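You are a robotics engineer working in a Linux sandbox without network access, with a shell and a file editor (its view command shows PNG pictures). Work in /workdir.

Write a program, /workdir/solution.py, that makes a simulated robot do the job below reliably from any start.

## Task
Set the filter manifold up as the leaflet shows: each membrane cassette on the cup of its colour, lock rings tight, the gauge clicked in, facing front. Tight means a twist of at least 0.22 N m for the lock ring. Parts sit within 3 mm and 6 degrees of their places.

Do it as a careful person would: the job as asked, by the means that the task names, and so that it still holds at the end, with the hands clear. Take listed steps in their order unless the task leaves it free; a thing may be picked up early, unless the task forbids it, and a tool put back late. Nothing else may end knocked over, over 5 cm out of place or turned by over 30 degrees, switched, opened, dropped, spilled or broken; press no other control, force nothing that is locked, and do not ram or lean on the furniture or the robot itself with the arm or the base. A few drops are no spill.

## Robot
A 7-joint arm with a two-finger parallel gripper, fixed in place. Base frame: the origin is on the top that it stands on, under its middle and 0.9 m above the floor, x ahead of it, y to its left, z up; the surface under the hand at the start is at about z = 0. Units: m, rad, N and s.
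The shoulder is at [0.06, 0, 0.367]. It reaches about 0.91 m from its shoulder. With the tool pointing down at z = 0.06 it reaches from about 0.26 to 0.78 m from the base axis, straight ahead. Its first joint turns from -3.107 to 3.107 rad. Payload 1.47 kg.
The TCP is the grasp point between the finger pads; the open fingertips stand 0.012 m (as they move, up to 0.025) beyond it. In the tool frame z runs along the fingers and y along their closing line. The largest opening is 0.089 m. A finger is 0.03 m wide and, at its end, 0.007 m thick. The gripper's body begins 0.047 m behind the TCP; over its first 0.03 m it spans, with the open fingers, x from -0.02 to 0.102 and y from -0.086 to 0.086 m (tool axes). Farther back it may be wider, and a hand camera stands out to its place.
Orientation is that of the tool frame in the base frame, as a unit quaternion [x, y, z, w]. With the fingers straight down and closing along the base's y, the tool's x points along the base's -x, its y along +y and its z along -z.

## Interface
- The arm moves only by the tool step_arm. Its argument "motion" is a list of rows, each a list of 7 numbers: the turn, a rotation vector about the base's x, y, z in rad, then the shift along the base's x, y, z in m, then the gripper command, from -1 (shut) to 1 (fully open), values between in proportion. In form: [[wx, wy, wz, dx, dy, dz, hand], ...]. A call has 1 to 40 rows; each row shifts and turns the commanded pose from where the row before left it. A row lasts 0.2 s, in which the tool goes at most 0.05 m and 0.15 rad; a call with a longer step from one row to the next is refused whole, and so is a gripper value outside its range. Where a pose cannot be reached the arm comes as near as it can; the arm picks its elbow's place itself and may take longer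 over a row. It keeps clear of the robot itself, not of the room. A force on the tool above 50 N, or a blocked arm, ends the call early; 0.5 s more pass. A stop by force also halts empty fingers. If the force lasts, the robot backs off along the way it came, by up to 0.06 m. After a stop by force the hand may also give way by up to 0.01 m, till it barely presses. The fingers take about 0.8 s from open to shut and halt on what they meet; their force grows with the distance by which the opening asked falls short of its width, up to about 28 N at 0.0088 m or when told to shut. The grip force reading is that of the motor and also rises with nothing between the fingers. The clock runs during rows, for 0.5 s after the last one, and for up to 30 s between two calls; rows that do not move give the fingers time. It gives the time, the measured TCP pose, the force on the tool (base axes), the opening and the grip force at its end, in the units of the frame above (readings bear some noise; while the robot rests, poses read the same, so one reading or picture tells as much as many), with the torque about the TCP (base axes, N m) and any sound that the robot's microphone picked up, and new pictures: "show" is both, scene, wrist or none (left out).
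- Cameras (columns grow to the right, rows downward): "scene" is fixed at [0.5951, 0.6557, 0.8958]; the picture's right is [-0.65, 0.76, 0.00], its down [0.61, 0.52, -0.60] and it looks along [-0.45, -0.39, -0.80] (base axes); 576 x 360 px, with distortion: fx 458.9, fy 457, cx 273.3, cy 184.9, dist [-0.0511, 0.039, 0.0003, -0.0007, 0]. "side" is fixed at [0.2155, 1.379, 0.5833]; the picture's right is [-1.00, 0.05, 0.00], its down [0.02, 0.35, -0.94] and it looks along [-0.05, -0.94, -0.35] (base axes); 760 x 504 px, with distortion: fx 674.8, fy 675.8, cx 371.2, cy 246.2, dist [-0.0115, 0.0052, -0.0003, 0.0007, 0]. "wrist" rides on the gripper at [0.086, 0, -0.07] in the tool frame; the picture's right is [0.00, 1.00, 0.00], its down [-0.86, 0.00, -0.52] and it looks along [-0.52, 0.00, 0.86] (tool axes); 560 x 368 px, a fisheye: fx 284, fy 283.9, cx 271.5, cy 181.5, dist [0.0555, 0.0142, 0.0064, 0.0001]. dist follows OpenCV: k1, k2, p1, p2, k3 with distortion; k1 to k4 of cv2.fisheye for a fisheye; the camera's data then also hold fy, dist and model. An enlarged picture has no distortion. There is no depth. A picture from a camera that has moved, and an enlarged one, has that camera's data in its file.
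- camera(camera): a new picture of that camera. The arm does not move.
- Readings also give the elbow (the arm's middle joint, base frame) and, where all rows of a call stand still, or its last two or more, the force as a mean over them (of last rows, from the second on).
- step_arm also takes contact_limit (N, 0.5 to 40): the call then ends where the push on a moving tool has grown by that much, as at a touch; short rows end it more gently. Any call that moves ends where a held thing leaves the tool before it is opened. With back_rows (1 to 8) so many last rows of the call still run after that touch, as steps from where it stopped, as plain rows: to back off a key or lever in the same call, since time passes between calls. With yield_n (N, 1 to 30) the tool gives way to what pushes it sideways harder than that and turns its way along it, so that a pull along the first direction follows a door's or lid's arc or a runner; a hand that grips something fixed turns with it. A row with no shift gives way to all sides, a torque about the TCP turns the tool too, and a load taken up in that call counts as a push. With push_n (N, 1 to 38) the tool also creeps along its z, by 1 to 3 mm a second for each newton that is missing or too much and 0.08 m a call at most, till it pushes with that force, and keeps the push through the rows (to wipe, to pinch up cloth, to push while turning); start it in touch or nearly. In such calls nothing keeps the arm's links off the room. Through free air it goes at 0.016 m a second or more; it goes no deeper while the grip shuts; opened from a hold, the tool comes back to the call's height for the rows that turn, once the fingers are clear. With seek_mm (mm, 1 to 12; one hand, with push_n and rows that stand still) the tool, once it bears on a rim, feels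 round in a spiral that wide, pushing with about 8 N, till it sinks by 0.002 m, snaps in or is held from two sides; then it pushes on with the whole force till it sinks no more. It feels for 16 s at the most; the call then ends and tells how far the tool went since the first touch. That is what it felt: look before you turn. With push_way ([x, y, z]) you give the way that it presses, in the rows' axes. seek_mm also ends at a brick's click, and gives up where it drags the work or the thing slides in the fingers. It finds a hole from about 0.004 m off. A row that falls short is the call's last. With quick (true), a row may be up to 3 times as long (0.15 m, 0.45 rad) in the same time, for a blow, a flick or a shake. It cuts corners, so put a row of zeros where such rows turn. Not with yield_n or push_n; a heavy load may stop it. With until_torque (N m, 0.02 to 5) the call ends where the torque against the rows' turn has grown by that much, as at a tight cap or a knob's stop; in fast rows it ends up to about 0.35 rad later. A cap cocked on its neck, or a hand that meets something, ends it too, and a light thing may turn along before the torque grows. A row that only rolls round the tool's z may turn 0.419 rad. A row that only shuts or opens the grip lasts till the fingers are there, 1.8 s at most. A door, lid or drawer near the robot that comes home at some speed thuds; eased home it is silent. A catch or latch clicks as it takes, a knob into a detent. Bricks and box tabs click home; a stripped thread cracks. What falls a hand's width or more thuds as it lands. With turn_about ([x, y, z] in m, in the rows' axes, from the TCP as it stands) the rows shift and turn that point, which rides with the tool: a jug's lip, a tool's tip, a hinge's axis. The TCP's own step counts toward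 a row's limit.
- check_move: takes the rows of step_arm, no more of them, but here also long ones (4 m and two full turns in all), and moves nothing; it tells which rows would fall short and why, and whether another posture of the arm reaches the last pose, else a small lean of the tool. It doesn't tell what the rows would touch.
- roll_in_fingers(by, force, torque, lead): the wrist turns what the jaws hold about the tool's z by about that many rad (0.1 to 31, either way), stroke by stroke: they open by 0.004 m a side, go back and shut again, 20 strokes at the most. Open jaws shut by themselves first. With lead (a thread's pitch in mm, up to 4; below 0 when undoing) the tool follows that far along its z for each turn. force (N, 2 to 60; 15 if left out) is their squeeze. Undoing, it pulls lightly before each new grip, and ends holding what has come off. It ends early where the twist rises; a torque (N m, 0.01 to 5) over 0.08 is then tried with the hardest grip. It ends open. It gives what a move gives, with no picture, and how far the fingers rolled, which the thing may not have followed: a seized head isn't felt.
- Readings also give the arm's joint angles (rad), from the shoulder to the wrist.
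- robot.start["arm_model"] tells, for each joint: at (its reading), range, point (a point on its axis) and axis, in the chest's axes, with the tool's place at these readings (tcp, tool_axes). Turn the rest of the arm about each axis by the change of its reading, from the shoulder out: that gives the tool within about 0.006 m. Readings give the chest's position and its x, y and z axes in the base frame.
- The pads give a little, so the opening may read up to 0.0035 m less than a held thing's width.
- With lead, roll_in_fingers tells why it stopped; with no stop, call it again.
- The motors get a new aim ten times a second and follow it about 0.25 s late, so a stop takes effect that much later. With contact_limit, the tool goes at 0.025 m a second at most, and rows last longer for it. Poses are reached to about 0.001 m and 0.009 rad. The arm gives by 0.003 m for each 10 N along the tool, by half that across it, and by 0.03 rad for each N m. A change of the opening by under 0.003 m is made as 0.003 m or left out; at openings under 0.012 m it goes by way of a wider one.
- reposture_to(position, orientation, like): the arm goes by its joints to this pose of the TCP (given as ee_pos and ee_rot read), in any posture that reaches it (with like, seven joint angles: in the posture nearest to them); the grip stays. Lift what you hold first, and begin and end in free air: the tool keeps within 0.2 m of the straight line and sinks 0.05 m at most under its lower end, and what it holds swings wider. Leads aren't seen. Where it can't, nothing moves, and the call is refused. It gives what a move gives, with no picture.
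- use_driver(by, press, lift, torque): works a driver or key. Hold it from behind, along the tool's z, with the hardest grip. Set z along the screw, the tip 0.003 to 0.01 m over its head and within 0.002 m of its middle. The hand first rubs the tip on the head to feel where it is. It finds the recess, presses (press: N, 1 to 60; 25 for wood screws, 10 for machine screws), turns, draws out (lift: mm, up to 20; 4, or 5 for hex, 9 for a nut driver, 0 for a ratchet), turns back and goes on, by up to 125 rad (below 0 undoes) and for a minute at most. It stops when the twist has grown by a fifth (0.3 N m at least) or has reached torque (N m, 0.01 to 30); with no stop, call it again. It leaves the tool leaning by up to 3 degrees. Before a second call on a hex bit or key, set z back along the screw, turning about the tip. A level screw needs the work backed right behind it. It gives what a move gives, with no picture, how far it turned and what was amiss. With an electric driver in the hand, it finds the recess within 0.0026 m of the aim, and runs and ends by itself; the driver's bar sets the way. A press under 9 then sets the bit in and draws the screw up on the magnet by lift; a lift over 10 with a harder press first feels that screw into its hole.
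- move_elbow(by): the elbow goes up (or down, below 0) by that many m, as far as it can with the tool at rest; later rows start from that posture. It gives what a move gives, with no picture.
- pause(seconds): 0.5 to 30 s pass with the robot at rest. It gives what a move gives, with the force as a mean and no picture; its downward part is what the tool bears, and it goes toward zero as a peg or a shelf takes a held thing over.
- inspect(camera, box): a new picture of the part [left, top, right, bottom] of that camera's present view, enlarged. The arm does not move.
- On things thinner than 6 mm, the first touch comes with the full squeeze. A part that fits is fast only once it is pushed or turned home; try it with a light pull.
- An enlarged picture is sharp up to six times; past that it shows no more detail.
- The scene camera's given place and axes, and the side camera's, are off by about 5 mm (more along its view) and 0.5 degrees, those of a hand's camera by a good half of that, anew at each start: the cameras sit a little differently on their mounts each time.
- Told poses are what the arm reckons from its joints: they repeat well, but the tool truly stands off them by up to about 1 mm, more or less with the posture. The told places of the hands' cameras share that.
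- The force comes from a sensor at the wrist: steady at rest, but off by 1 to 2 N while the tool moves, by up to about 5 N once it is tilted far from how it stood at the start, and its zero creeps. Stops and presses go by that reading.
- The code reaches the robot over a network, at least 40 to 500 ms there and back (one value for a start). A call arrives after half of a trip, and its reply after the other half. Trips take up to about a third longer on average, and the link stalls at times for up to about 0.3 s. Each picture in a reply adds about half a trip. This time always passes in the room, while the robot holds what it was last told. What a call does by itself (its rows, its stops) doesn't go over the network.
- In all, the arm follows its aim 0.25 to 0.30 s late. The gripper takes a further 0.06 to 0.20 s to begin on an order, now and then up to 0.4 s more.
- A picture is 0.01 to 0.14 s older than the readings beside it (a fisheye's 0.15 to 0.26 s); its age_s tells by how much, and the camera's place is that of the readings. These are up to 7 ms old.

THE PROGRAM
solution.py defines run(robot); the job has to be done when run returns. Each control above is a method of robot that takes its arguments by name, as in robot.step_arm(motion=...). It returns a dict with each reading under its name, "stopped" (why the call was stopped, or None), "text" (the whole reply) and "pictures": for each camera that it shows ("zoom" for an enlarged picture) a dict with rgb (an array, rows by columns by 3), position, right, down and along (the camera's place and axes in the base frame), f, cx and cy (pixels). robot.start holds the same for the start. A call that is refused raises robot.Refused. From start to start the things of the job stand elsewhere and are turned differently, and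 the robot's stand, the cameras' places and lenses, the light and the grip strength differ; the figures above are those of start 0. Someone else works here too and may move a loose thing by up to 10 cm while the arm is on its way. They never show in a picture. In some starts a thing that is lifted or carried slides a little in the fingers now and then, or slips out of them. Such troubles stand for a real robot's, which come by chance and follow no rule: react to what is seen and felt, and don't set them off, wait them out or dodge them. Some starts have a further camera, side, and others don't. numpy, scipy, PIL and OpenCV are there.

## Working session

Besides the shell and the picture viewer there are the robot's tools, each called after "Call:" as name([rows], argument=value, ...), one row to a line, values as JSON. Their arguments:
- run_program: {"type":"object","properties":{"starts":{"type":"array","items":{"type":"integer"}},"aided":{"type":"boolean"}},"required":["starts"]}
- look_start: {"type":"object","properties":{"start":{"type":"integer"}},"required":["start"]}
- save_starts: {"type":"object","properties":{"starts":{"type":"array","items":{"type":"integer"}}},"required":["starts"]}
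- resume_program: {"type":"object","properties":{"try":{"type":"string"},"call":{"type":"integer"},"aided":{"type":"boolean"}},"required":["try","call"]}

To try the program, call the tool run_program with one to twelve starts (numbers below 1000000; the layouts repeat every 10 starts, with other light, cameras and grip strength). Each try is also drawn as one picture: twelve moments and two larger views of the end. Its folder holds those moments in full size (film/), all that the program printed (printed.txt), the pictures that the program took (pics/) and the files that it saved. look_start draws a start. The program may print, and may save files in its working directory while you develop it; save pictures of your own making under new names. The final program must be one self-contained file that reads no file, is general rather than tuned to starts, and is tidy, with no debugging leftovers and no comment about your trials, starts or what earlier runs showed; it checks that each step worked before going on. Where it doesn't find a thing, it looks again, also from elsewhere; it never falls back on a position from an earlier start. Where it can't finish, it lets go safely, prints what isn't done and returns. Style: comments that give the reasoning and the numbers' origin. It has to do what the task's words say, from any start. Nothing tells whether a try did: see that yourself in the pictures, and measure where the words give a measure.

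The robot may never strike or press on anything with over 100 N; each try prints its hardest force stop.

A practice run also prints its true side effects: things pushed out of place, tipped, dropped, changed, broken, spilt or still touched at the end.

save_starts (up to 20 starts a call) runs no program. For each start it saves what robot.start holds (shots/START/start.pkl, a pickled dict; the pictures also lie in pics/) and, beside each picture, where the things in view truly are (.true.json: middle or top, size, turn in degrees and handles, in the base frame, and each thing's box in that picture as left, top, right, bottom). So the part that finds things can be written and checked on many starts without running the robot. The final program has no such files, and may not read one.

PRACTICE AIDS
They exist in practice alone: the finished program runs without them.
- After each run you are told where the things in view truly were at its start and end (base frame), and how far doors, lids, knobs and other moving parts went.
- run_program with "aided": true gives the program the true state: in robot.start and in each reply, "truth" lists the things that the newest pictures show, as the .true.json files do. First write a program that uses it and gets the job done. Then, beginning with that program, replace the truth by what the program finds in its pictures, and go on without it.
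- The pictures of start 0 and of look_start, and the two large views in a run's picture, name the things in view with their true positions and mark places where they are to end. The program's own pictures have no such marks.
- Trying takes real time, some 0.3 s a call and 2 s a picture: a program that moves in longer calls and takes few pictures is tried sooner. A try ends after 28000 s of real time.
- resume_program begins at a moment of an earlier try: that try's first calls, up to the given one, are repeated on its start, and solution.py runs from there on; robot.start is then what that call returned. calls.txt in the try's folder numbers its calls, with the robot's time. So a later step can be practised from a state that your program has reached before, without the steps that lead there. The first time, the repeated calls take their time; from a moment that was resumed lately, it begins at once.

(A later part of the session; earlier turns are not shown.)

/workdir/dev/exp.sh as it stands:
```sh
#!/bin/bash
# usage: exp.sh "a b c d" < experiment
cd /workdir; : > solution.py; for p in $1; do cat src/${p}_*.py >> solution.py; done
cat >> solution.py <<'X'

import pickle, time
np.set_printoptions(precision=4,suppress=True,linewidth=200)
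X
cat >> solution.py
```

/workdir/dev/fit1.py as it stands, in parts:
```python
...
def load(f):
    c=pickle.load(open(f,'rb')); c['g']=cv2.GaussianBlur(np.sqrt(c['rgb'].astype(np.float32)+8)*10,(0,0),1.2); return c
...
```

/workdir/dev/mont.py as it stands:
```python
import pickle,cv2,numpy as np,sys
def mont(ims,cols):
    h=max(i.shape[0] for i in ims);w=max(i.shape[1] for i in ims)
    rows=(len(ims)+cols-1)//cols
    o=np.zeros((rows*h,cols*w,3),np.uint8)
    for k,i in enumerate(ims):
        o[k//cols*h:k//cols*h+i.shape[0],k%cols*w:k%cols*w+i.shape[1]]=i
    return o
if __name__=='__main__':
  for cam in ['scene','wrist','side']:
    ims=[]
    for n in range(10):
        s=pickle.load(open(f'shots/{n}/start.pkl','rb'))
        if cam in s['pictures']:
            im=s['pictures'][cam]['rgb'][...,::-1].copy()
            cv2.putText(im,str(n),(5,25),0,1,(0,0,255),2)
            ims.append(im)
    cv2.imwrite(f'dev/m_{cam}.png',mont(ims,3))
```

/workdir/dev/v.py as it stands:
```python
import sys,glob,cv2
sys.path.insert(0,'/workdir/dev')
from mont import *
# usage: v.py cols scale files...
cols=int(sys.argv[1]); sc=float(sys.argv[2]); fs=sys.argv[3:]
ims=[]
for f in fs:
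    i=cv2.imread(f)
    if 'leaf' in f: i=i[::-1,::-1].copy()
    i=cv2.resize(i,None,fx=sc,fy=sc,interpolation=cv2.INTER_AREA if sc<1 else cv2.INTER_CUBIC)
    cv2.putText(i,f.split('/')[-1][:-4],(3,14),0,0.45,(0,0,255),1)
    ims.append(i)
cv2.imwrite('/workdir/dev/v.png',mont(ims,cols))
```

```bash
cd /workdir; cat > dev/sv.py <<'E'
import pickle,sys,cv2,numpy as np
sys.path.insert(0,'/workdir/dev'); from mont import mont
V=pickle.load(open(sys.argv[1],'rb'))
cv2.imwrite('/workdir/dev/v.png',mont([v['rgb'][...,::-1].copy() for v in V],3))
E
python3 dev/sv.py runs/020_start0/survey.pkl; cat runs/020_start0/calls.txt | head -12
```

```text
1 1.1 s step_arm
2 3.9 s reposture_to
3 5.9 s reposture_to
4 8.6 s reposture_to
5 10.7 s reposture_to
6 10.9 s camera
7 13.2 s reposture_to
8 14.5 s reposture_to
9 14.8 s camera
10 17.1 s reposture_to
11 17.3 s camera
12 20.0 s reposture_to
```

View /workdir/dev/v.png

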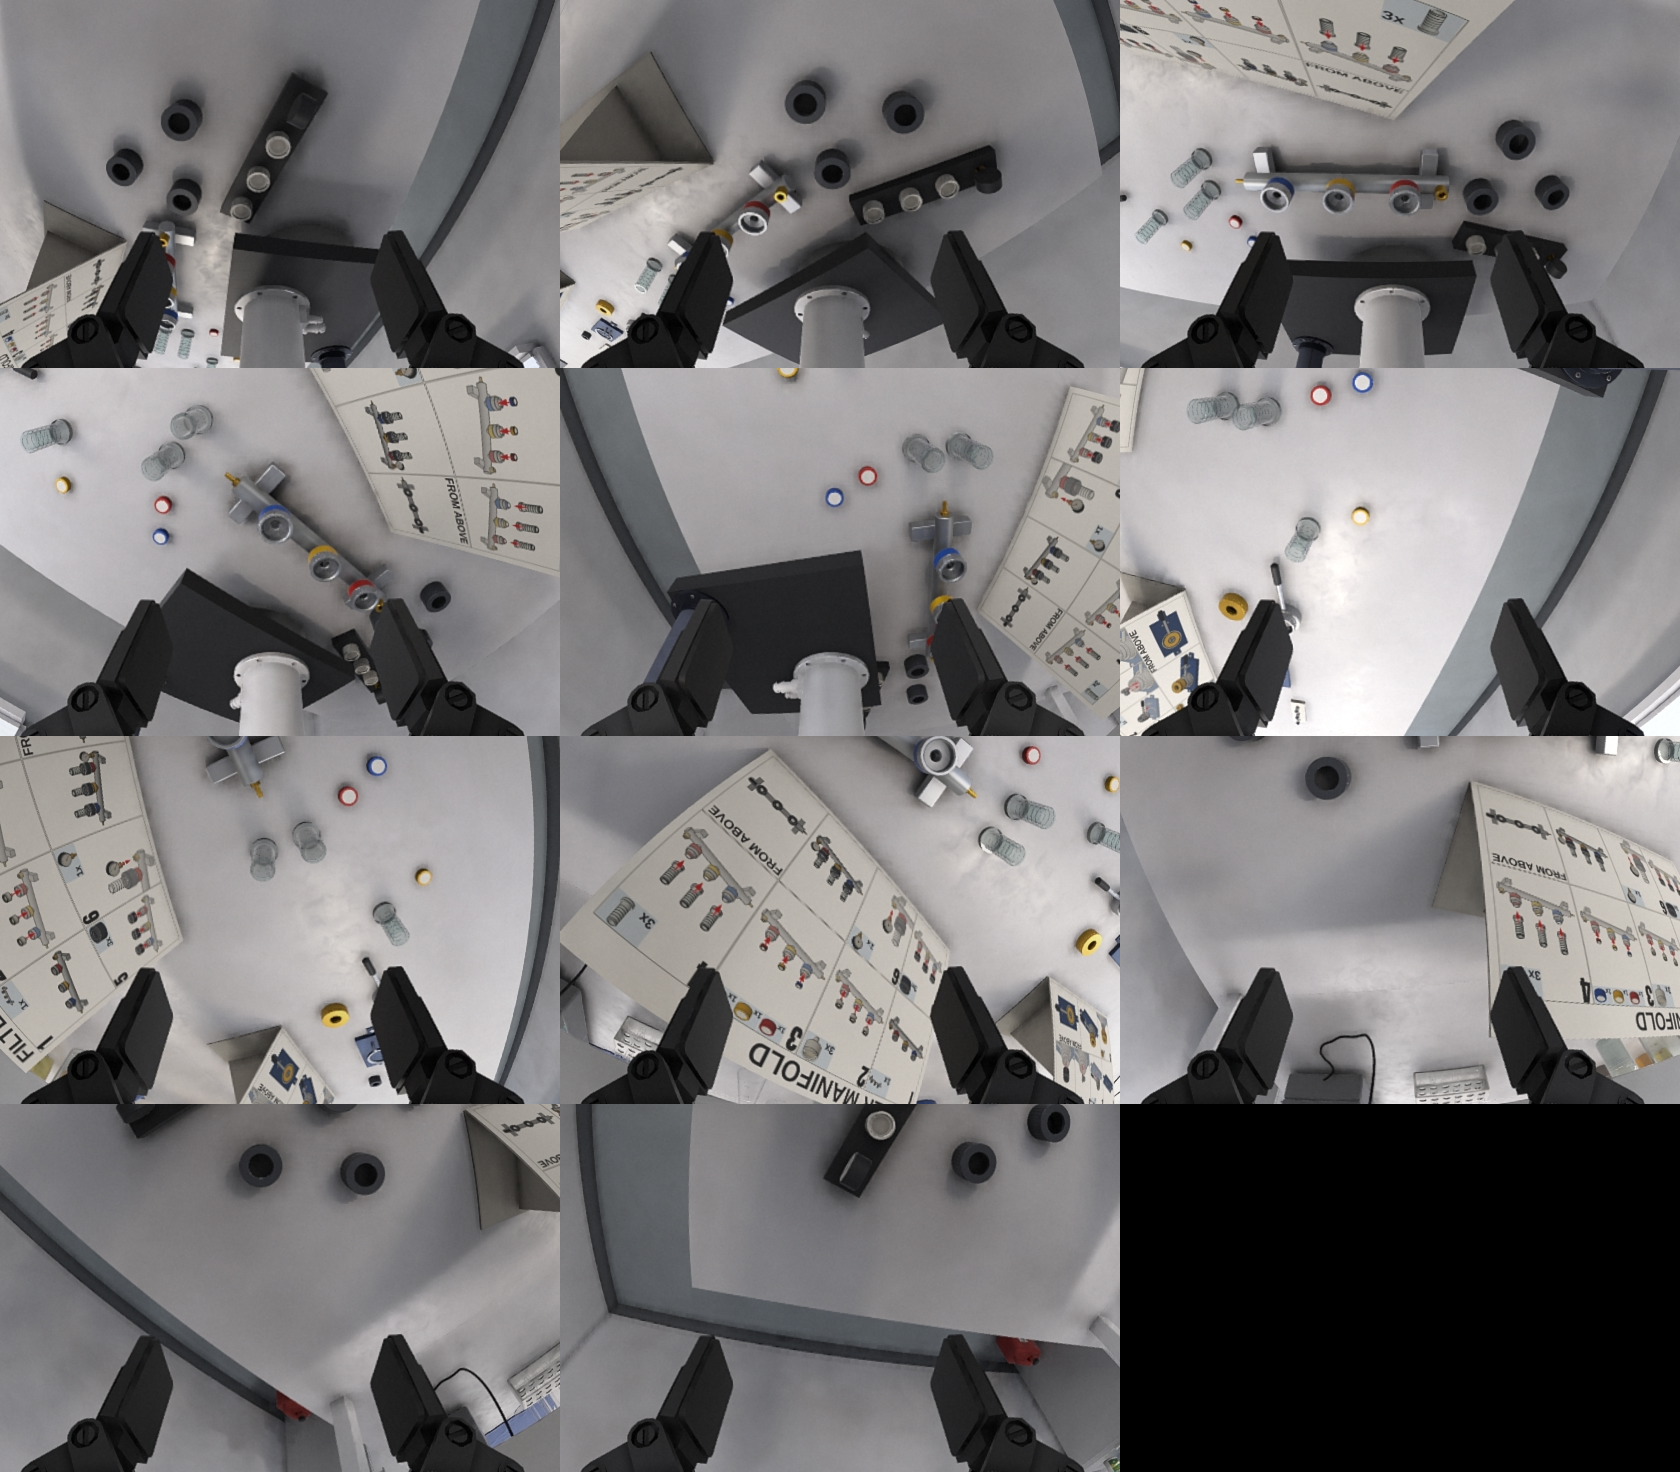

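Call:
run_program(starts=[13,14,15,16,17,18,19])

```text
start 13: the program ran to its end; ended at 29 s after 27 calls; force stops 0; side effects: none; picture: runs/021_start13/film.png
truly, at the start (base frame, m): filter manifold middle [0.309, 0.091, 0.038], turned -85.0 degrees; filter support middle [0.175, -0.184, 0.023], turned -106.0 degrees; blue membrane cassette middle [0.148, 0.362, 0.006], turned -110.0 degrees; filter funnel middle [0.273, 0.3, 0.038], turned -94.0 degrees; filter support middle [0.158, -0.241, 0.023], turned -106.0 degrees; yellow membrane cassette middle [0.051, 0.405, 0.006], turned -100.0 degrees; filter funnel middle [0.373, 0.315, 0.038], turned -105.0 degrees; filter support middle [0.141, -0.299, 0.023], turned -106.0 degrees; red membrane cassette middle [0.171, 0.256, 0.006], turned -65.0 degrees; filter funnel middle [0.267, 0.452, 0.038], turned -69.0 degrees; lock ring middle [0.333, -0.139, 0.016], turned -94.0 degrees; lock ring middle [0.294, -0.222, 0.016], turned -102.0 degrees; lock ring middle [0.267, -0.332, 0.016], turned -61.0 degrees; vacuum gauge middle [0.124, -0.356, 0.04], turned -106.0 degrees; filter manifold leaflet middle [0.541, 0.046, 0.133], turned -76.0 degrees; stem holder middle [0.149, -0.27, 0.01], turned -106.0 degrees
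truly, at the end (base frame, m): filter manifold middle [0.309, 0.091, 0.038], turned -85.0 degrees; filter support middle [0.175, -0.184, 0.023], turned -106.0 degrees; blue membrane cassette middle [0.148, 0.362, 0.006], turned -110.0 degrees; filter funnel middle [0.273, 0.3, 0.038], turned -94.0 degrees; filter support middle [0.158, -0.241, 0.023], turned -106.0 degrees; yellow membrane cassette middle [0.051, 0.405, 0.006], turned -100.0 degrees; filter funnel middle [0.373, 0.315, 0.038], turned -105.0 degrees; filter support middle [0.141, -0.299, 0.023], turned -106.0 degrees; red membrane cassette middle [0.171, 0.256, 0.006], turned -65.0 degrees; filter funnel middle [0.267, 0.452, 0.038], turned -69.0 degrees; lock ring middle [0.333, -0.139, 0.016], turned -94.0 degrees; lock ring middle [0.294, -0.222, 0.016], turned -102.0 degrees; lock ring middle [0.267, -0.332, 0.016], turned -61.0 degrees; vacuum gauge middle [0.124, -0.356, 0.04], turned -106.0 degrees; stem holder middle [0.149, -0.27, 0.01], turned -106.0 degrees
True [-1.696 -0.482  0.276  2.532  0.141  1.079 -0.119] 6.7 4.78
True [-0.367 -0.485 -0.3    2.531 -0.157  1.08   0.14 ] 10.1 2.44
True [ 0.014 -0.463 -0.007  2.532 -0.01   1.072  0.016] 11.4 1.15
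True [ 0.703 -0.463 -0.003  2.534 -0.002  1.07   0.002] 13.1 1.21
True [ 1.356 -0.461  0.04   2.531  0.019  1.073 -0.016] 14.9 1.12
True [ 1.506 -0.349  0.063  2.442  0.021  1.052  2.925] 19.0 2.27
True [ 0.494 -0.387  0.412  2.443  0.176  1.061  2.794] 21.1 1.1
True [-0.117 -0.38   0.398  2.438  0.168  1.065  2.803] 23.4 1.37
True [-0.733 -0.384  0.386  2.443  0.162  1.061  2.805] 25.2 1.25
True [-1.344 -0.38   0.37   2.445  0.155  1.056  2.81 ] 27.5 1.54
True [-1.95  -0.38   0.349  2.445  0.147  1.058  2.815] 29.1 1.14
{'stopped': None, 'text': "would fall short: row 1 (row 1: the arm would meet the robot's body; short by 0.177 m and 0.0 rad; no clear posture reaches the last pose from here)", 'would fall short': "row 1 (row 1: the arm would meet the robot's body; short by 0.177 m and 0.0 rad; no clear posture reaches the last pose from here)"}

start 14: the program ran to its end; ended at 39 s after 27 calls; force stops 0; side effects: none; picture: runs/021_start14/film.png
truly, at the start (base frame, m): filter manifold middle [0.286, 0.244, 0.038], turned -88.0 degrees; filter support middle [0.189, 0.069, 0.023], turned -94.0 degrees; blue membrane cassette middle [0.279, 0.538, 0.006], turned -94.0 degrees; filter funnel middle [0.131, 0.42, 0.038], turned -98.0 degrees; filter support middle [0.184, 0.009, 0.023], turned -94.0 degrees; yellow membrane cassette middle [0.081, 0.58, 0.006], turned -91.0 degrees; filter funnel middle [0.298, 0.456, 0.038], turned -70.0 degrees; filter support middle [0.18, -0.051, 0.023], turned -94.0 degrees; red membrane cassette middle [0.119, 0.489, 0.006], turned -97.0 degrees; filter funnel middle [0.388, 0.608, 0.038], turned -115.0 degrees; lock ring middle [0.3, 0.018, 0.016], turned -91.0 degrees; lock ring middle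 [0.305, -0.051, 0.016], turned -92.0 degrees; lock ring middle [0.39, -0.093, 0.016], turned -78.0 degrees; vacuum gauge middle [0.176, -0.111, 0.04], turned -94.0 degrees
truly, at the end (base frame, m): filter manifold middle [0.286, 0.244, 0.038], turned -88.0 degrees; filter support middle [0.189, 0.069, 0.023], turned -94.0 degrees; blue membrane cassette middle [0.279, 0.538, 0.006], turned -94.0 degrees; filter funnel middle [0.131, 0.42, 0.038], turned -98.0 degrees; filter support middle [0.184, 0.009, 0.023], turned -94.0 degrees; yellow membrane cassette middle [0.081, 0.58, 0.006], turned -91.0 degrees; filter funnel middle [0.298, 0.456, 0.038], turned -70.0 degrees; filter support middle [0.18, -0.051, 0.023], turned -94.0 degrees; red membrane cassette middle [0.119, 0.489, 0.006], turned -97.0 degrees; filter funnel middle [0.388, 0.608, 0.038], turned -115.0 degrees; lock ring middle [0.3, 0.018, 0.016], turned -91.0 degrees; lock ring middle [0.305, -0.051, 0.016], turned -92.0 degrees; lock ring middle [0.39, -0.093, 0.016], turned -78.0 degrees; vacuum gauge middle [0.176, -0.111, 0.04], turned -94.0 degrees
True [-1.698 -0.48   0.274  2.529  0.143  1.086 -0.12 ] 9.1 5.28
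True [-0.361 -0.485 -0.307  2.529 -0.161  1.086  0.138] 13.8 3.56
True [ 0.017 -0.461 -0.01   2.531 -0.014  1.077  0.016] 15.6 1.07
True [ 0.7   -0.461 -0.003  2.531 -0.002  1.072  0.   ] 18.4 1.53
True [ 1.354 -0.468  0.042  2.536  0.016  1.07  -0.012] 20.5 1.17
True [ 1.499 -0.354  0.066  2.447  0.026  1.049  2.923] 25.1 2.82
True [ 0.492 -0.386  0.415  2.442  0.18   1.063  2.791] 28.3 1.69
True [-0.124 -0.384  0.401  2.44   0.169  1.065  2.794] 30.3 1.09
True [-0.735 -0.379  0.391  2.44   0.162  1.061  2.805] 33.1 1.31
True [-1.339 -0.377  0.365  2.442  0.15   1.063  2.813] 35.2 1.25
True [-1.951 -0.377  0.351  2.442  0.147  1.061  2.819] 38.0 1.62
{'stopped': None, 'text': "would fall short: row 1 (row 1: the arm would meet the robot's body; short by 0.175 m and 0.0 rad; no clear posture reaches the last pose from here)", 'would fall short': "row 1 (row 1: the arm would meet the robot's body; short by 0.175 m and 0.0 rad; no clear posture reaches the last pose from here)"}

start 15: the program ran to its end; ended at 36 s after 28 calls; force stops 0; side effects: none; picture: runs/021_start15/film.png
truly, at the start (base frame, m): filter manifold middle [0.313, 0.261, 0.038], turned -87.0 degrees; filter support middle [0.2, 0.154, 0.023], turned -93.0 degrees; blue membrane cassette middle [0.078, 0.515, 0.006], turned -56.0 degrees; filter funnel middle [0.267, 0.519, 0.038], turned -119.0 degrees; filter support middle [0.198, 0.094, 0.023], turned -93.0 degrees; yellow membrane cassette middle [0.122, 0.612, 0.006], turned -114.0 degrees; filter funnel middle [0.236, 0.589, 0.038], turned -51.0 degrees; filter support middle [0.195, 0.034, 0.023], turned -93.0 degrees; red membrane cassette middle [0.14, 0.44, 0.006], turned -88.0 degrees; filter funnel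 middle [0.297, 0.674, 0.038], turned -66.0 degrees; lock ring middle [0.359, 0.027, 0.016], turned -84.0 degrees; lock ring middle [0.312, -0.052, 0.016], turned -109.0 degrees; lock ring middle [0.184, -0.177, 0.016], turned -94.0 degrees; vacuum gauge middle [0.192, -0.026, 0.04], turned -93.0 degrees
truly, at the end (base frame, m): filter manifold middle [0.313, 0.261, 0.038], turned -87.0 degrees; filter support middle [0.2, 0.154, 0.023], turned -93.0 degrees; blue membrane cassette middle [0.078, 0.515, 0.006], turned -56.0 degrees; filter funnel middle [0.267, 0.519, 0.038], turned -119.0 degrees; filter support middle [0.198, 0.094, 0.023], turned -93.0 degrees; yellow membrane cassette middle [0.122, 0.612, 0.006], turned -114.0 degrees; filter funnel middle [0.236, 0.589, 0.038], turned -51.0 degrees; filter support middle [0.195, 0.034, 0.023], turned -93.0 degrees; red membrane cassette middle [0.14, 0.44, 0.006], turned -88.0 degrees; filter funnel middle [0.297, 0.674, 0.038], turned -66.0 degrees; lock ring middle [0.359, 0.027, 0.016], turned -84.0 degrees; lock ring middle [0.312, -0.052, 0.016], turned -109.0 degrees; lock ring middle [0.184, -0.177, 0.016], turned -94.0 degrees; vacuum gauge middle [0.192, -0.026, 0.04], turned -93.0 degrees
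True [-1.698 -0.475  0.276  2.525  0.141  1.084 -0.124] 9.9 6.34
True [-0.37  -0.487 -0.298  2.532 -0.159  1.08   0.138] 13.5 2.8
True [ 0.01  -0.461 -0.002  2.529 -0.012  1.073  0.014] 15.0 0.88
True [ 0.705 -0.464 -0.005  2.534 -0.007  1.07   0.01 ] 16.9 1.28
True [ 1.358 -0.466  0.033  2.536  0.016  1.068 -0.017] 19.7 1.66
True [ 1.494 -0.354  0.072  2.443  0.028  1.051  2.916] 24.8 2.46
True [ 0.485 -0.389  0.421  2.443  0.178  1.059  2.793] 27.2 1.56
True [-0.119 -0.384  0.398  2.442  0.166  1.061  2.8  ] 29.2 1.25
True [-0.726 -0.38   0.38   2.443  0.159  1.058  2.808] 31.7 1.29
True [-1.342 -0.379  0.367  2.442  0.157  1.061  2.808] 33.5 1.32
True [-1.951 -0.372  0.353  2.44   0.143  1.061  2.824] 36.1 1.45
{'stopped': None, 'text': "would fall short: row 1 (row 1: the arm would meet the robot's body; short by 0.175 m and 0.0 rad; no clear posture reaches the last pose from here)", 'would fall short': "row 1 (row 1: the arm would meet the robot's body; short by 0.175 m and 0.0 rad; no clear posture reaches the last pose from here)"}

start 16: the program ran to its end; ended at 36 s after 27 calls; force stops 0; side effects: none; picture: runs/021_start16/film.png
truly, at the start (base frame, m): filter manifold middle [0.232, 0.087, 0.038], turned -97.0 degrees; filter support middle [0.108, -0.162, 0.023], turned -114.0 degrees; blue membrane cassette middle [0.196, 0.379, 0.006], turned -78.0 degrees; filter funnel middle [0.243, 0.307, 0.038], turned -98.0 degrees; filter support middle [0.084, -0.217, 0.023], turned -114.0 degrees; yellow membrane cassette middle [0.256, 0.434, 0.006], turned -104.0 degrees; filter funnel middle [0.361, 0.415, 0.038], turned -92.0 degrees; filter support middle [0.06, -0.272, 0.023], turned -114.0 degrees; red membrane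 cassette middle [0.097, 0.258, 0.006], turned -119.0 degrees; filter funnel middle [0.226, 0.501, 0.038], turned -79.0 degrees; lock ring middle [0.376, -0.169, 0.016], turned -65.0 degrees; lock ring middle [0.214, -0.18, 0.016], turned -74.0 degrees; lock ring middle [0.223, -0.315, 0.016], turned -99.0 degrees; vacuum gauge middle [0.036, -0.327, 0.04], turned -114.0 degrees; filter manifold leaflet middle [0.482, 0.125, 0.133], turned -76.0 degrees
truly, at the end (base frame, m): filter manifold middle [0.232, 0.087, 0.038], turned -97.0 degrees; filter support middle [0.108, -0.162, 0.023], turned -114.0 degrees; blue membrane cassette middle [0.196, 0.379, 0.006], turned -78.0 degrees; filter funnel middle [0.243, 0.307, 0.038], turned -98.0 degrees; filter support middle [0.084, -0.217, 0.023], turned -114.0 degrees; yellow membrane cassette middle [0.256, 0.434, 0.006], turned -104.0 degrees; filter funnel middle [0.361, 0.415, 0.038], turned -92.0 degrees; filter support middle [0.06, -0.272, 0.023], turned -114.0 degrees; red membrane cassette middle [0.097, 0.258, 0.006], turned -119.0 degrees; filter funnel middle [0.226, 0.501, 0.038], turned -79.0 degrees; lock ring middle [0.376, -0.169, 0.016], turned -65.0 degrees; lock ring middle [0.214, -0.18, 0.016], turned -74.0 degrees; lock ring middle [0.223, -0.315, 0.016], turned -99.0 degrees; vacuum gauge middle [0.036, -0.327, 0.04], turned -114.0 degrees; stem holder middle [0.072, -0.244, 0.01], turned -114.0 degrees
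True [-1.693 -0.482  0.269  2.532  0.141  1.079 -0.12 ] 6.9 3.3
True [-0.365 -0.483 -0.3    2.527 -0.161  1.087  0.14 ] 11.0 2.22
True [ 0.016 -0.461 -0.009  2.531 -0.01   1.073  0.014] 12.9 0.93
True [ 0.705 -0.461 -0.005  2.534 -0.003  1.068  0.002] 15.1 1.25
True [ 1.356 -0.463  0.038  2.532  0.017  1.073 -0.016] 17.4 1.09
True [ 1.501 -0.351  0.068  2.442  0.024  1.054  2.918] 22.1 2.45
True [ 0.49  -0.386  0.414  2.442  0.178  1.063  2.789] 24.8 1.3
True [-0.122 -0.384  0.401  2.443  0.166  1.059  2.801] 26.9 1.04
True [-0.726 -0.375  0.382  2.438  0.159  1.063  2.805] 29.8 1.56
True [-1.34  -0.38   0.365  2.443  0.157  1.059  2.806] 31.9 1.04
True [-1.953 -0.377  0.354  2.445  0.147  1.056  2.82 ] 34.8 1.49
{'stopped': None, 'text': "would fall short: row 1 (row 1: the arm would meet the robot's body; short by 0.175 m and 0.0 rad; no clear posture reaches the last pose from here)", 'would fall short': "row 1 (row 1: the arm would meet the robot's body; short by 0.175 m and 0.0 rad; no clear posture reaches the last pose from here)"}

start 17: the program ran to its end; ended at 37 s after 27 calls; force stops 0; side effects: none; picture: runs/021_start17/film.png
truly, at the start (base frame, m): filter manifold middle [0.312, -0.05, 0.038], turned -87.0 degrees; filter support middle [0.123, -0.185, 0.023], turned -88.0 degrees; blue membrane cassette middle [0.121, 0.26, 0.006], turned -122.0 degrees; filter funnel middle [0.292, 0.157, 0.038], turned -104.0 degrees; filter support middle [0.126, -0.245, 0.023], turned -88.0 degrees; yellow membrane cassette middle [0.115, 0.352, 0.006], turned -114.0 degrees; filter funnel middle [0.241, 0.289, 0.038], turned -73.0 degrees; filter support middle [0.128, -0.305, 0.023], turned -88.0 degrees; red membrane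 cassette middle [0.207, 0.152, 0.006], turned -63.0 degrees; filter funnel middle [0.349, 0.302, 0.038], turned -54.0 degrees; lock ring middle [0.207, -0.198, 0.016], turned -88.0 degrees; lock ring middle [0.315, -0.332, 0.016], turned -122.0 degrees; lock ring middle [0.372, -0.451, 0.016], turned -84.0 degrees; vacuum gauge middle [0.131, -0.365, 0.04], turned -88.0 degrees; lock nut middle [0.31, 0.58, 0.011], turned -90.0 degrees; ball pot middle [0.207, 0.532, 0.018], turned -82.0 degrees
truly, at the end (base frame, m): filter manifold middle [0.312, -0.05, 0.038], turned -87.0 degrees; filter support middle [0.123, -0.185, 0.023], turned -88.0 degrees; blue membrane cassette middle [0.121, 0.26, 0.006], turned -122.0 degrees; filter funnel middle [0.292, 0.157, 0.038], turned -104.0 degrees; filter support middle [0.126, -0.245, 0.023], turned -88.0 degrees; yellow membrane cassette middle [0.115, 0.352, 0.006], turned -114.0 degrees; filter funnel middle [0.241, 0.289, 0.038], turned -73.0 degrees; filter support middle [0.128, -0.305, 0.023], turned -88.0 degrees; red membrane cassette middle [0.207, 0.152, 0.006], turned -63.0 degrees; filter funnel middle [0.349, 0.302, 0.038], turned -54.0 degrees; lock ring middle [0.207, -0.198, 0.016], turned -88.0 degrees; lock ring middle [0.315, -0.332, 0.016], turned -122.0 degrees; lock ring middle [0.372, -0.451, 0.016], turned -84.0 degrees; vacuum gauge middle [0.131, -0.365, 0.04], turned -88.0 degrees; stem holder middle [0.127, -0.275, 0.01], turned -88.0 degrees
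True [-1.7   -0.476  0.274  2.527  0.143  1.084 -0.124] 7.0 4.13
True [-0.363 -0.485 -0.304  2.531 -0.159  1.082  0.136] 10.9 2.29
True [ 0.014 -0.464 -0.014  2.534 -0.009  1.07   0.009] 13.6 1.28
True [ 0.705 -0.466 -0.007  2.536 -0.003  1.068  0.005] 16.6 1.65
True [ 1.356 -0.463  0.037  2.532  0.019  1.072 -0.012] 18.9 1.14
True [ 1.489 -0.356  0.079  2.445  0.028  1.049  2.92 ] 23.6 2.4
True [ 0.489 -0.384  0.415  2.44   0.178  1.063  2.793] 26.2 1.24
True [-0.117 -0.386  0.394  2.443  0.171  1.059  2.794] 28.5 0.98
True [-0.726 -0.382  0.38   2.443  0.164  1.059  2.803] 31.4 1.4
True [-1.337 -0.38   0.365  2.445  0.154  1.059  2.81 ] 33.7 1.09
True [-1.95  -0.374  0.353  2.442  0.145  1.059  2.819] 36.6 1.37
{'stopped': None, 'text': "would fall short: row 1 (row 1: the arm would meet the robot's body; short by 0.175 m and 0.0 rad; no clear posture reaches the last pose from here)", 'would fall short': "row 1 (row 1: the arm would meet the robot's body; short by 0.175 m and 0.0 rad; no clear posture reaches the last pose from here)"}

start 18: the program ran to its end; ended at 35 s after 25 calls; force stops 0; side effects: none; picture: runs/021_start18/film.png
truly, at the start (base frame, m): filter manifold middle [0.224, -0.21, 0.038], turned -109.0 degrees; filter support middle [0.148, -0.435, 0.023], turned -75.0 degrees; blue membrane cassette middle [0.173, 0.053, 0.006], turned -54.0 degrees; filter funnel middle [0.369, 0.007, 0.038], turned -103.0 degrees; filter support middle [0.164, -0.493, 0.023], turned -75.0 degrees; yellow membrane cassette middle [0.31, 0.105, 0.006], turned -52.0 degrees; filter funnel middle [0.236, 0.089, 0.038], turned -91.0 degrees; filter support middle [0.18, -0.551, 0.023], turned -75.0 degrees; red membrane cassette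 middle [0.292, 0.028, 0.006], turned -90.0 degrees; filter funnel middle [0.384, 0.166, 0.038], turned -105.0 degrees; lock ring middle [0.382, -0.433, 0.016], turned -79.0 degrees; lock ring middle [0.298, -0.509, 0.016], turned -113.0 degrees; lock ring middle [0.369, -0.654, 0.016], turned -101.0 degrees; vacuum gauge middle [0.196, -0.608, 0.04], turned -75.0 degrees; stem holder middle [0.172, -0.522, 0.01], turned -75.0 degrees; filter manifold leaflet middle [0.568, -0.326, 0.133], turned -102.0 degrees
truly, at the end (base frame, m): filter manifold middle [0.224, -0.21, 0.038], turned -109.0 degrees; filter support middle [0.148, -0.435, 0.023], turned -75.0 degrees; blue membrane cassette middle [0.173, 0.053, 0.006], turned -54.0 degrees; filter funnel middle [0.369, 0.007, 0.038], turned -103.0 degrees; filter support middle [0.164, -0.493, 0.023], turned -75.0 degrees; yellow membrane cassette middle [0.31, 0.105, 0.006], turned -52.0 degrees; filter funnel middle [0.236, 0.089, 0.038], turned -91.0 degrees; filter support middle [0.18, -0.551, 0.023], turned -75.0 degrees; red membrane cassette middle [0.292, 0.028, 0.006], turned -90.0 degrees; filter funnel middle [0.384, 0.166, 0.038], turned -105.0 degrees; lock ring middle [0.382, -0.433, 0.016], turned -79.0 degrees; lock ring middle [0.298, -0.509, 0.016], turned -113.0 degrees; lock ring middle [0.369, -0.654, 0.016], turned -101.0 degrees; vacuum gauge middle [0.196, -0.608, 0.04], turned -75.0 degrees; stem holder middle [0.172, -0.522, 0.01], turned -75.0 degrees
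True [-1.693 -0.482  0.269  2.531  0.145  1.082 -0.127] 4.3 1.66
True [-0.367 -0.485 -0.302  2.529 -0.159  1.082  0.136] 8.4 3.18
True [ 0.012 -0.466 -0.012  2.534 -0.01   1.07   0.009] 11.1 1.29
True [ 0.702 -0.461 -0.007  2.532  0.     1.073 -0.002] 14.2 1.44
True [ 1.36  -0.464  0.037  2.536  0.014  1.072 -0.014] 16.4 1.14
True [ 1.497 -0.354  0.068  2.447  0.023  1.049  2.925] 21.2 2.43
True [ 0.492 -0.384  0.419  2.438  0.171  1.066  2.794] 24.7 1.57
True [-0.117 -0.38   0.394  2.44   0.166  1.065  2.796] 27.1 1.11
True [-0.731 -0.38   0.382  2.443  0.161  1.059  2.803] 29.2 1.0
True [-1.34  -0.377  0.368  2.44   0.154  1.059  2.81 ] 32.2 1.35
True [-1.955 -0.377  0.354  2.442  0.148  1.061  2.819] 34.4 1.06
{'stopped': None, 'text': "would fall short: row 1 (row 1: the arm would meet the robot's body; short by 0.177 m and 0.0 rad; no clear posture reaches the last pose from here)", 'would fall short': "row 1 (row 1: the arm would meet the robot's body; short by 0.177 m and 0.0 rad; no clear posture reaches the last pose from here)"}

start 19: the program ran to its end; ended at 41 s after 28 calls; force stops 0; side effects: none; picture: runs/021_start19/film.png
truly, at the start (base frame, m): filter manifold middle [0.216, 0.286, 0.038], turned -109.0 degrees; filter support middle [0.169, 0.018, 0.023], turned -87.0 degrees; blue membrane cassette middle [0.238, 0.593, 0.006], turned -102.0 degrees; filter funnel middle [0.388, 0.511, 0.038], turned -109.0 degrees; filter support middle [0.172, -0.042, 0.023], turned -87.0 degrees; yellow membrane cassette middle [0.089, 0.51, 0.006], turned -58.0 degrees; filter funnel middle [0.355, 0.608, 0.038], turned -115.0 degrees; filter support middle [0.176, -0.102, 0.023], turned -87.0 degrees; red membrane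 cassette middle [0.198, 0.533, 0.006], turned -104.0 degrees; filter funnel middle [0.303, 0.543, 0.038], turned -57.0 degrees; lock ring middle [0.344, 0.027, 0.016], turned -81.0 degrees; lock ring middle [0.422, 0.012, 0.016], turned -109.0 degrees; lock ring middle [0.274, -0.168, 0.016], turned -121.0 degrees; vacuum gauge middle [0.179, -0.162, 0.04], turned -87.0 degrees
truly, at the end (base frame, m): filter manifold middle [0.216, 0.286, 0.038], turned -109.0 degrees; filter support middle [0.169, 0.018, 0.023], turned -87.0 degrees; blue membrane cassette middle [0.238, 0.593, 0.006], turned -102.0 degrees; filter funnel middle [0.388, 0.511, 0.038], turned -109.0 degrees; filter support middle [0.172, -0.042, 0.023], turned -87.0 degrees; yellow membrane cassette middle [0.089, 0.51, 0.006], turned -58.0 degrees; filter funnel middle [0.355, 0.608, 0.038], turned -115.0 degrees; filter support middle [0.176, -0.102, 0.023], turned -87.0 degrees; red membrane cassette middle [0.198, 0.533, 0.006], turned -104.0 degrees; filter funnel middle [0.303, 0.543, 0.038], turned -57.0 degrees; lock ring middle [0.344, 0.027, 0.016], turned -81.0 degrees; lock ring middle [0.422, 0.012, 0.016], turned -109.0 degrees; lock ring middle [0.274, -0.168, 0.016], turned -121.0 degrees; vacuum gauge middle [0.179, -0.162, 0.04], turned -87.0 degrees; stem holder middle [0.174, -0.072, 0.01], turned -87.0 degrees
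True [-1.698 -0.476  0.276  2.527  0.138  1.082 -0.126] 10.6 7.05
True [-0.363 -0.49  -0.305  2.534 -0.159  1.082  0.141] 14.5 3.29
True [ 0.016 -0.466 -0.019  2.536 -0.01   1.068  0.003] 17.2 1.32
True [ 0.702 -0.466 -0.007  2.538 -0.003  1.066  0.002] 20.1 1.98
True [ 1.356 -0.466  0.037  2.536  0.019  1.07  -0.016] 22.4 1.06
True [ 1.485 -0.351  0.08   2.442  0.026  1.052  2.918] 27.0 2.32
True [ 0.49  -0.386  0.417  2.44   0.178  1.065  2.793] 30.4 1.67
True [-0.124 -0.382  0.4    2.44   0.171  1.065  2.794] 32.5 1.2
True [-0.726 -0.38   0.382  2.443  0.162  1.059  2.805] 35.3 1.48
True [-1.337 -0.377  0.361  2.442  0.154  1.061  2.812] 37.4 1.31
True [-1.958 -0.375  0.36   2.442  0.148  1.059  2.819] 40.2 1.95
{'stopped': None, 'text': "would fall short: row 1 (row 1: the arm would meet the robot's body; short by 0.175 m and 0.0 rad; no clear posture reaches the last pose from here)", 'would fall short': "row 1 (row 1: the arm would meet the robot's body; short by 0.175 m and 0.0 rad; no clear posture reaches the last pose from here)"}
```

```bash
cd /workdir
cat > dev/L.py <<'E'
import json,glob,pickle,numpy as np
def things(s):
    T=[]
    for k in (s%10,s%10+10):
      for f in glob.glob(f'/workdir/shots/{k}/pics/*.true.json'):
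        for t in json.load(open(f))['things']:
            if not any(u['name']==t['name'] and np.allclose(u['centre'],t['centre'],atol=.003) for u in T): T.append(t)
    return T
SURV={n:f'/workdir/runs/02{0 if n<3 else 1}_start{n if n<3 else n+10}/survey.pkl' for n in range(10)}
E
python3 dev/v.py 6 0.58 runs/007_start3/{sup,cas,fun,ring,gauge,cupR}0.png runs/007_start3/{sup,cas,fun,ring,gauge,cupR}1.png runs/007_start3/side_{sup,cas,fun,ring,gauge,cupR}.png
```

```text
(no output)
```

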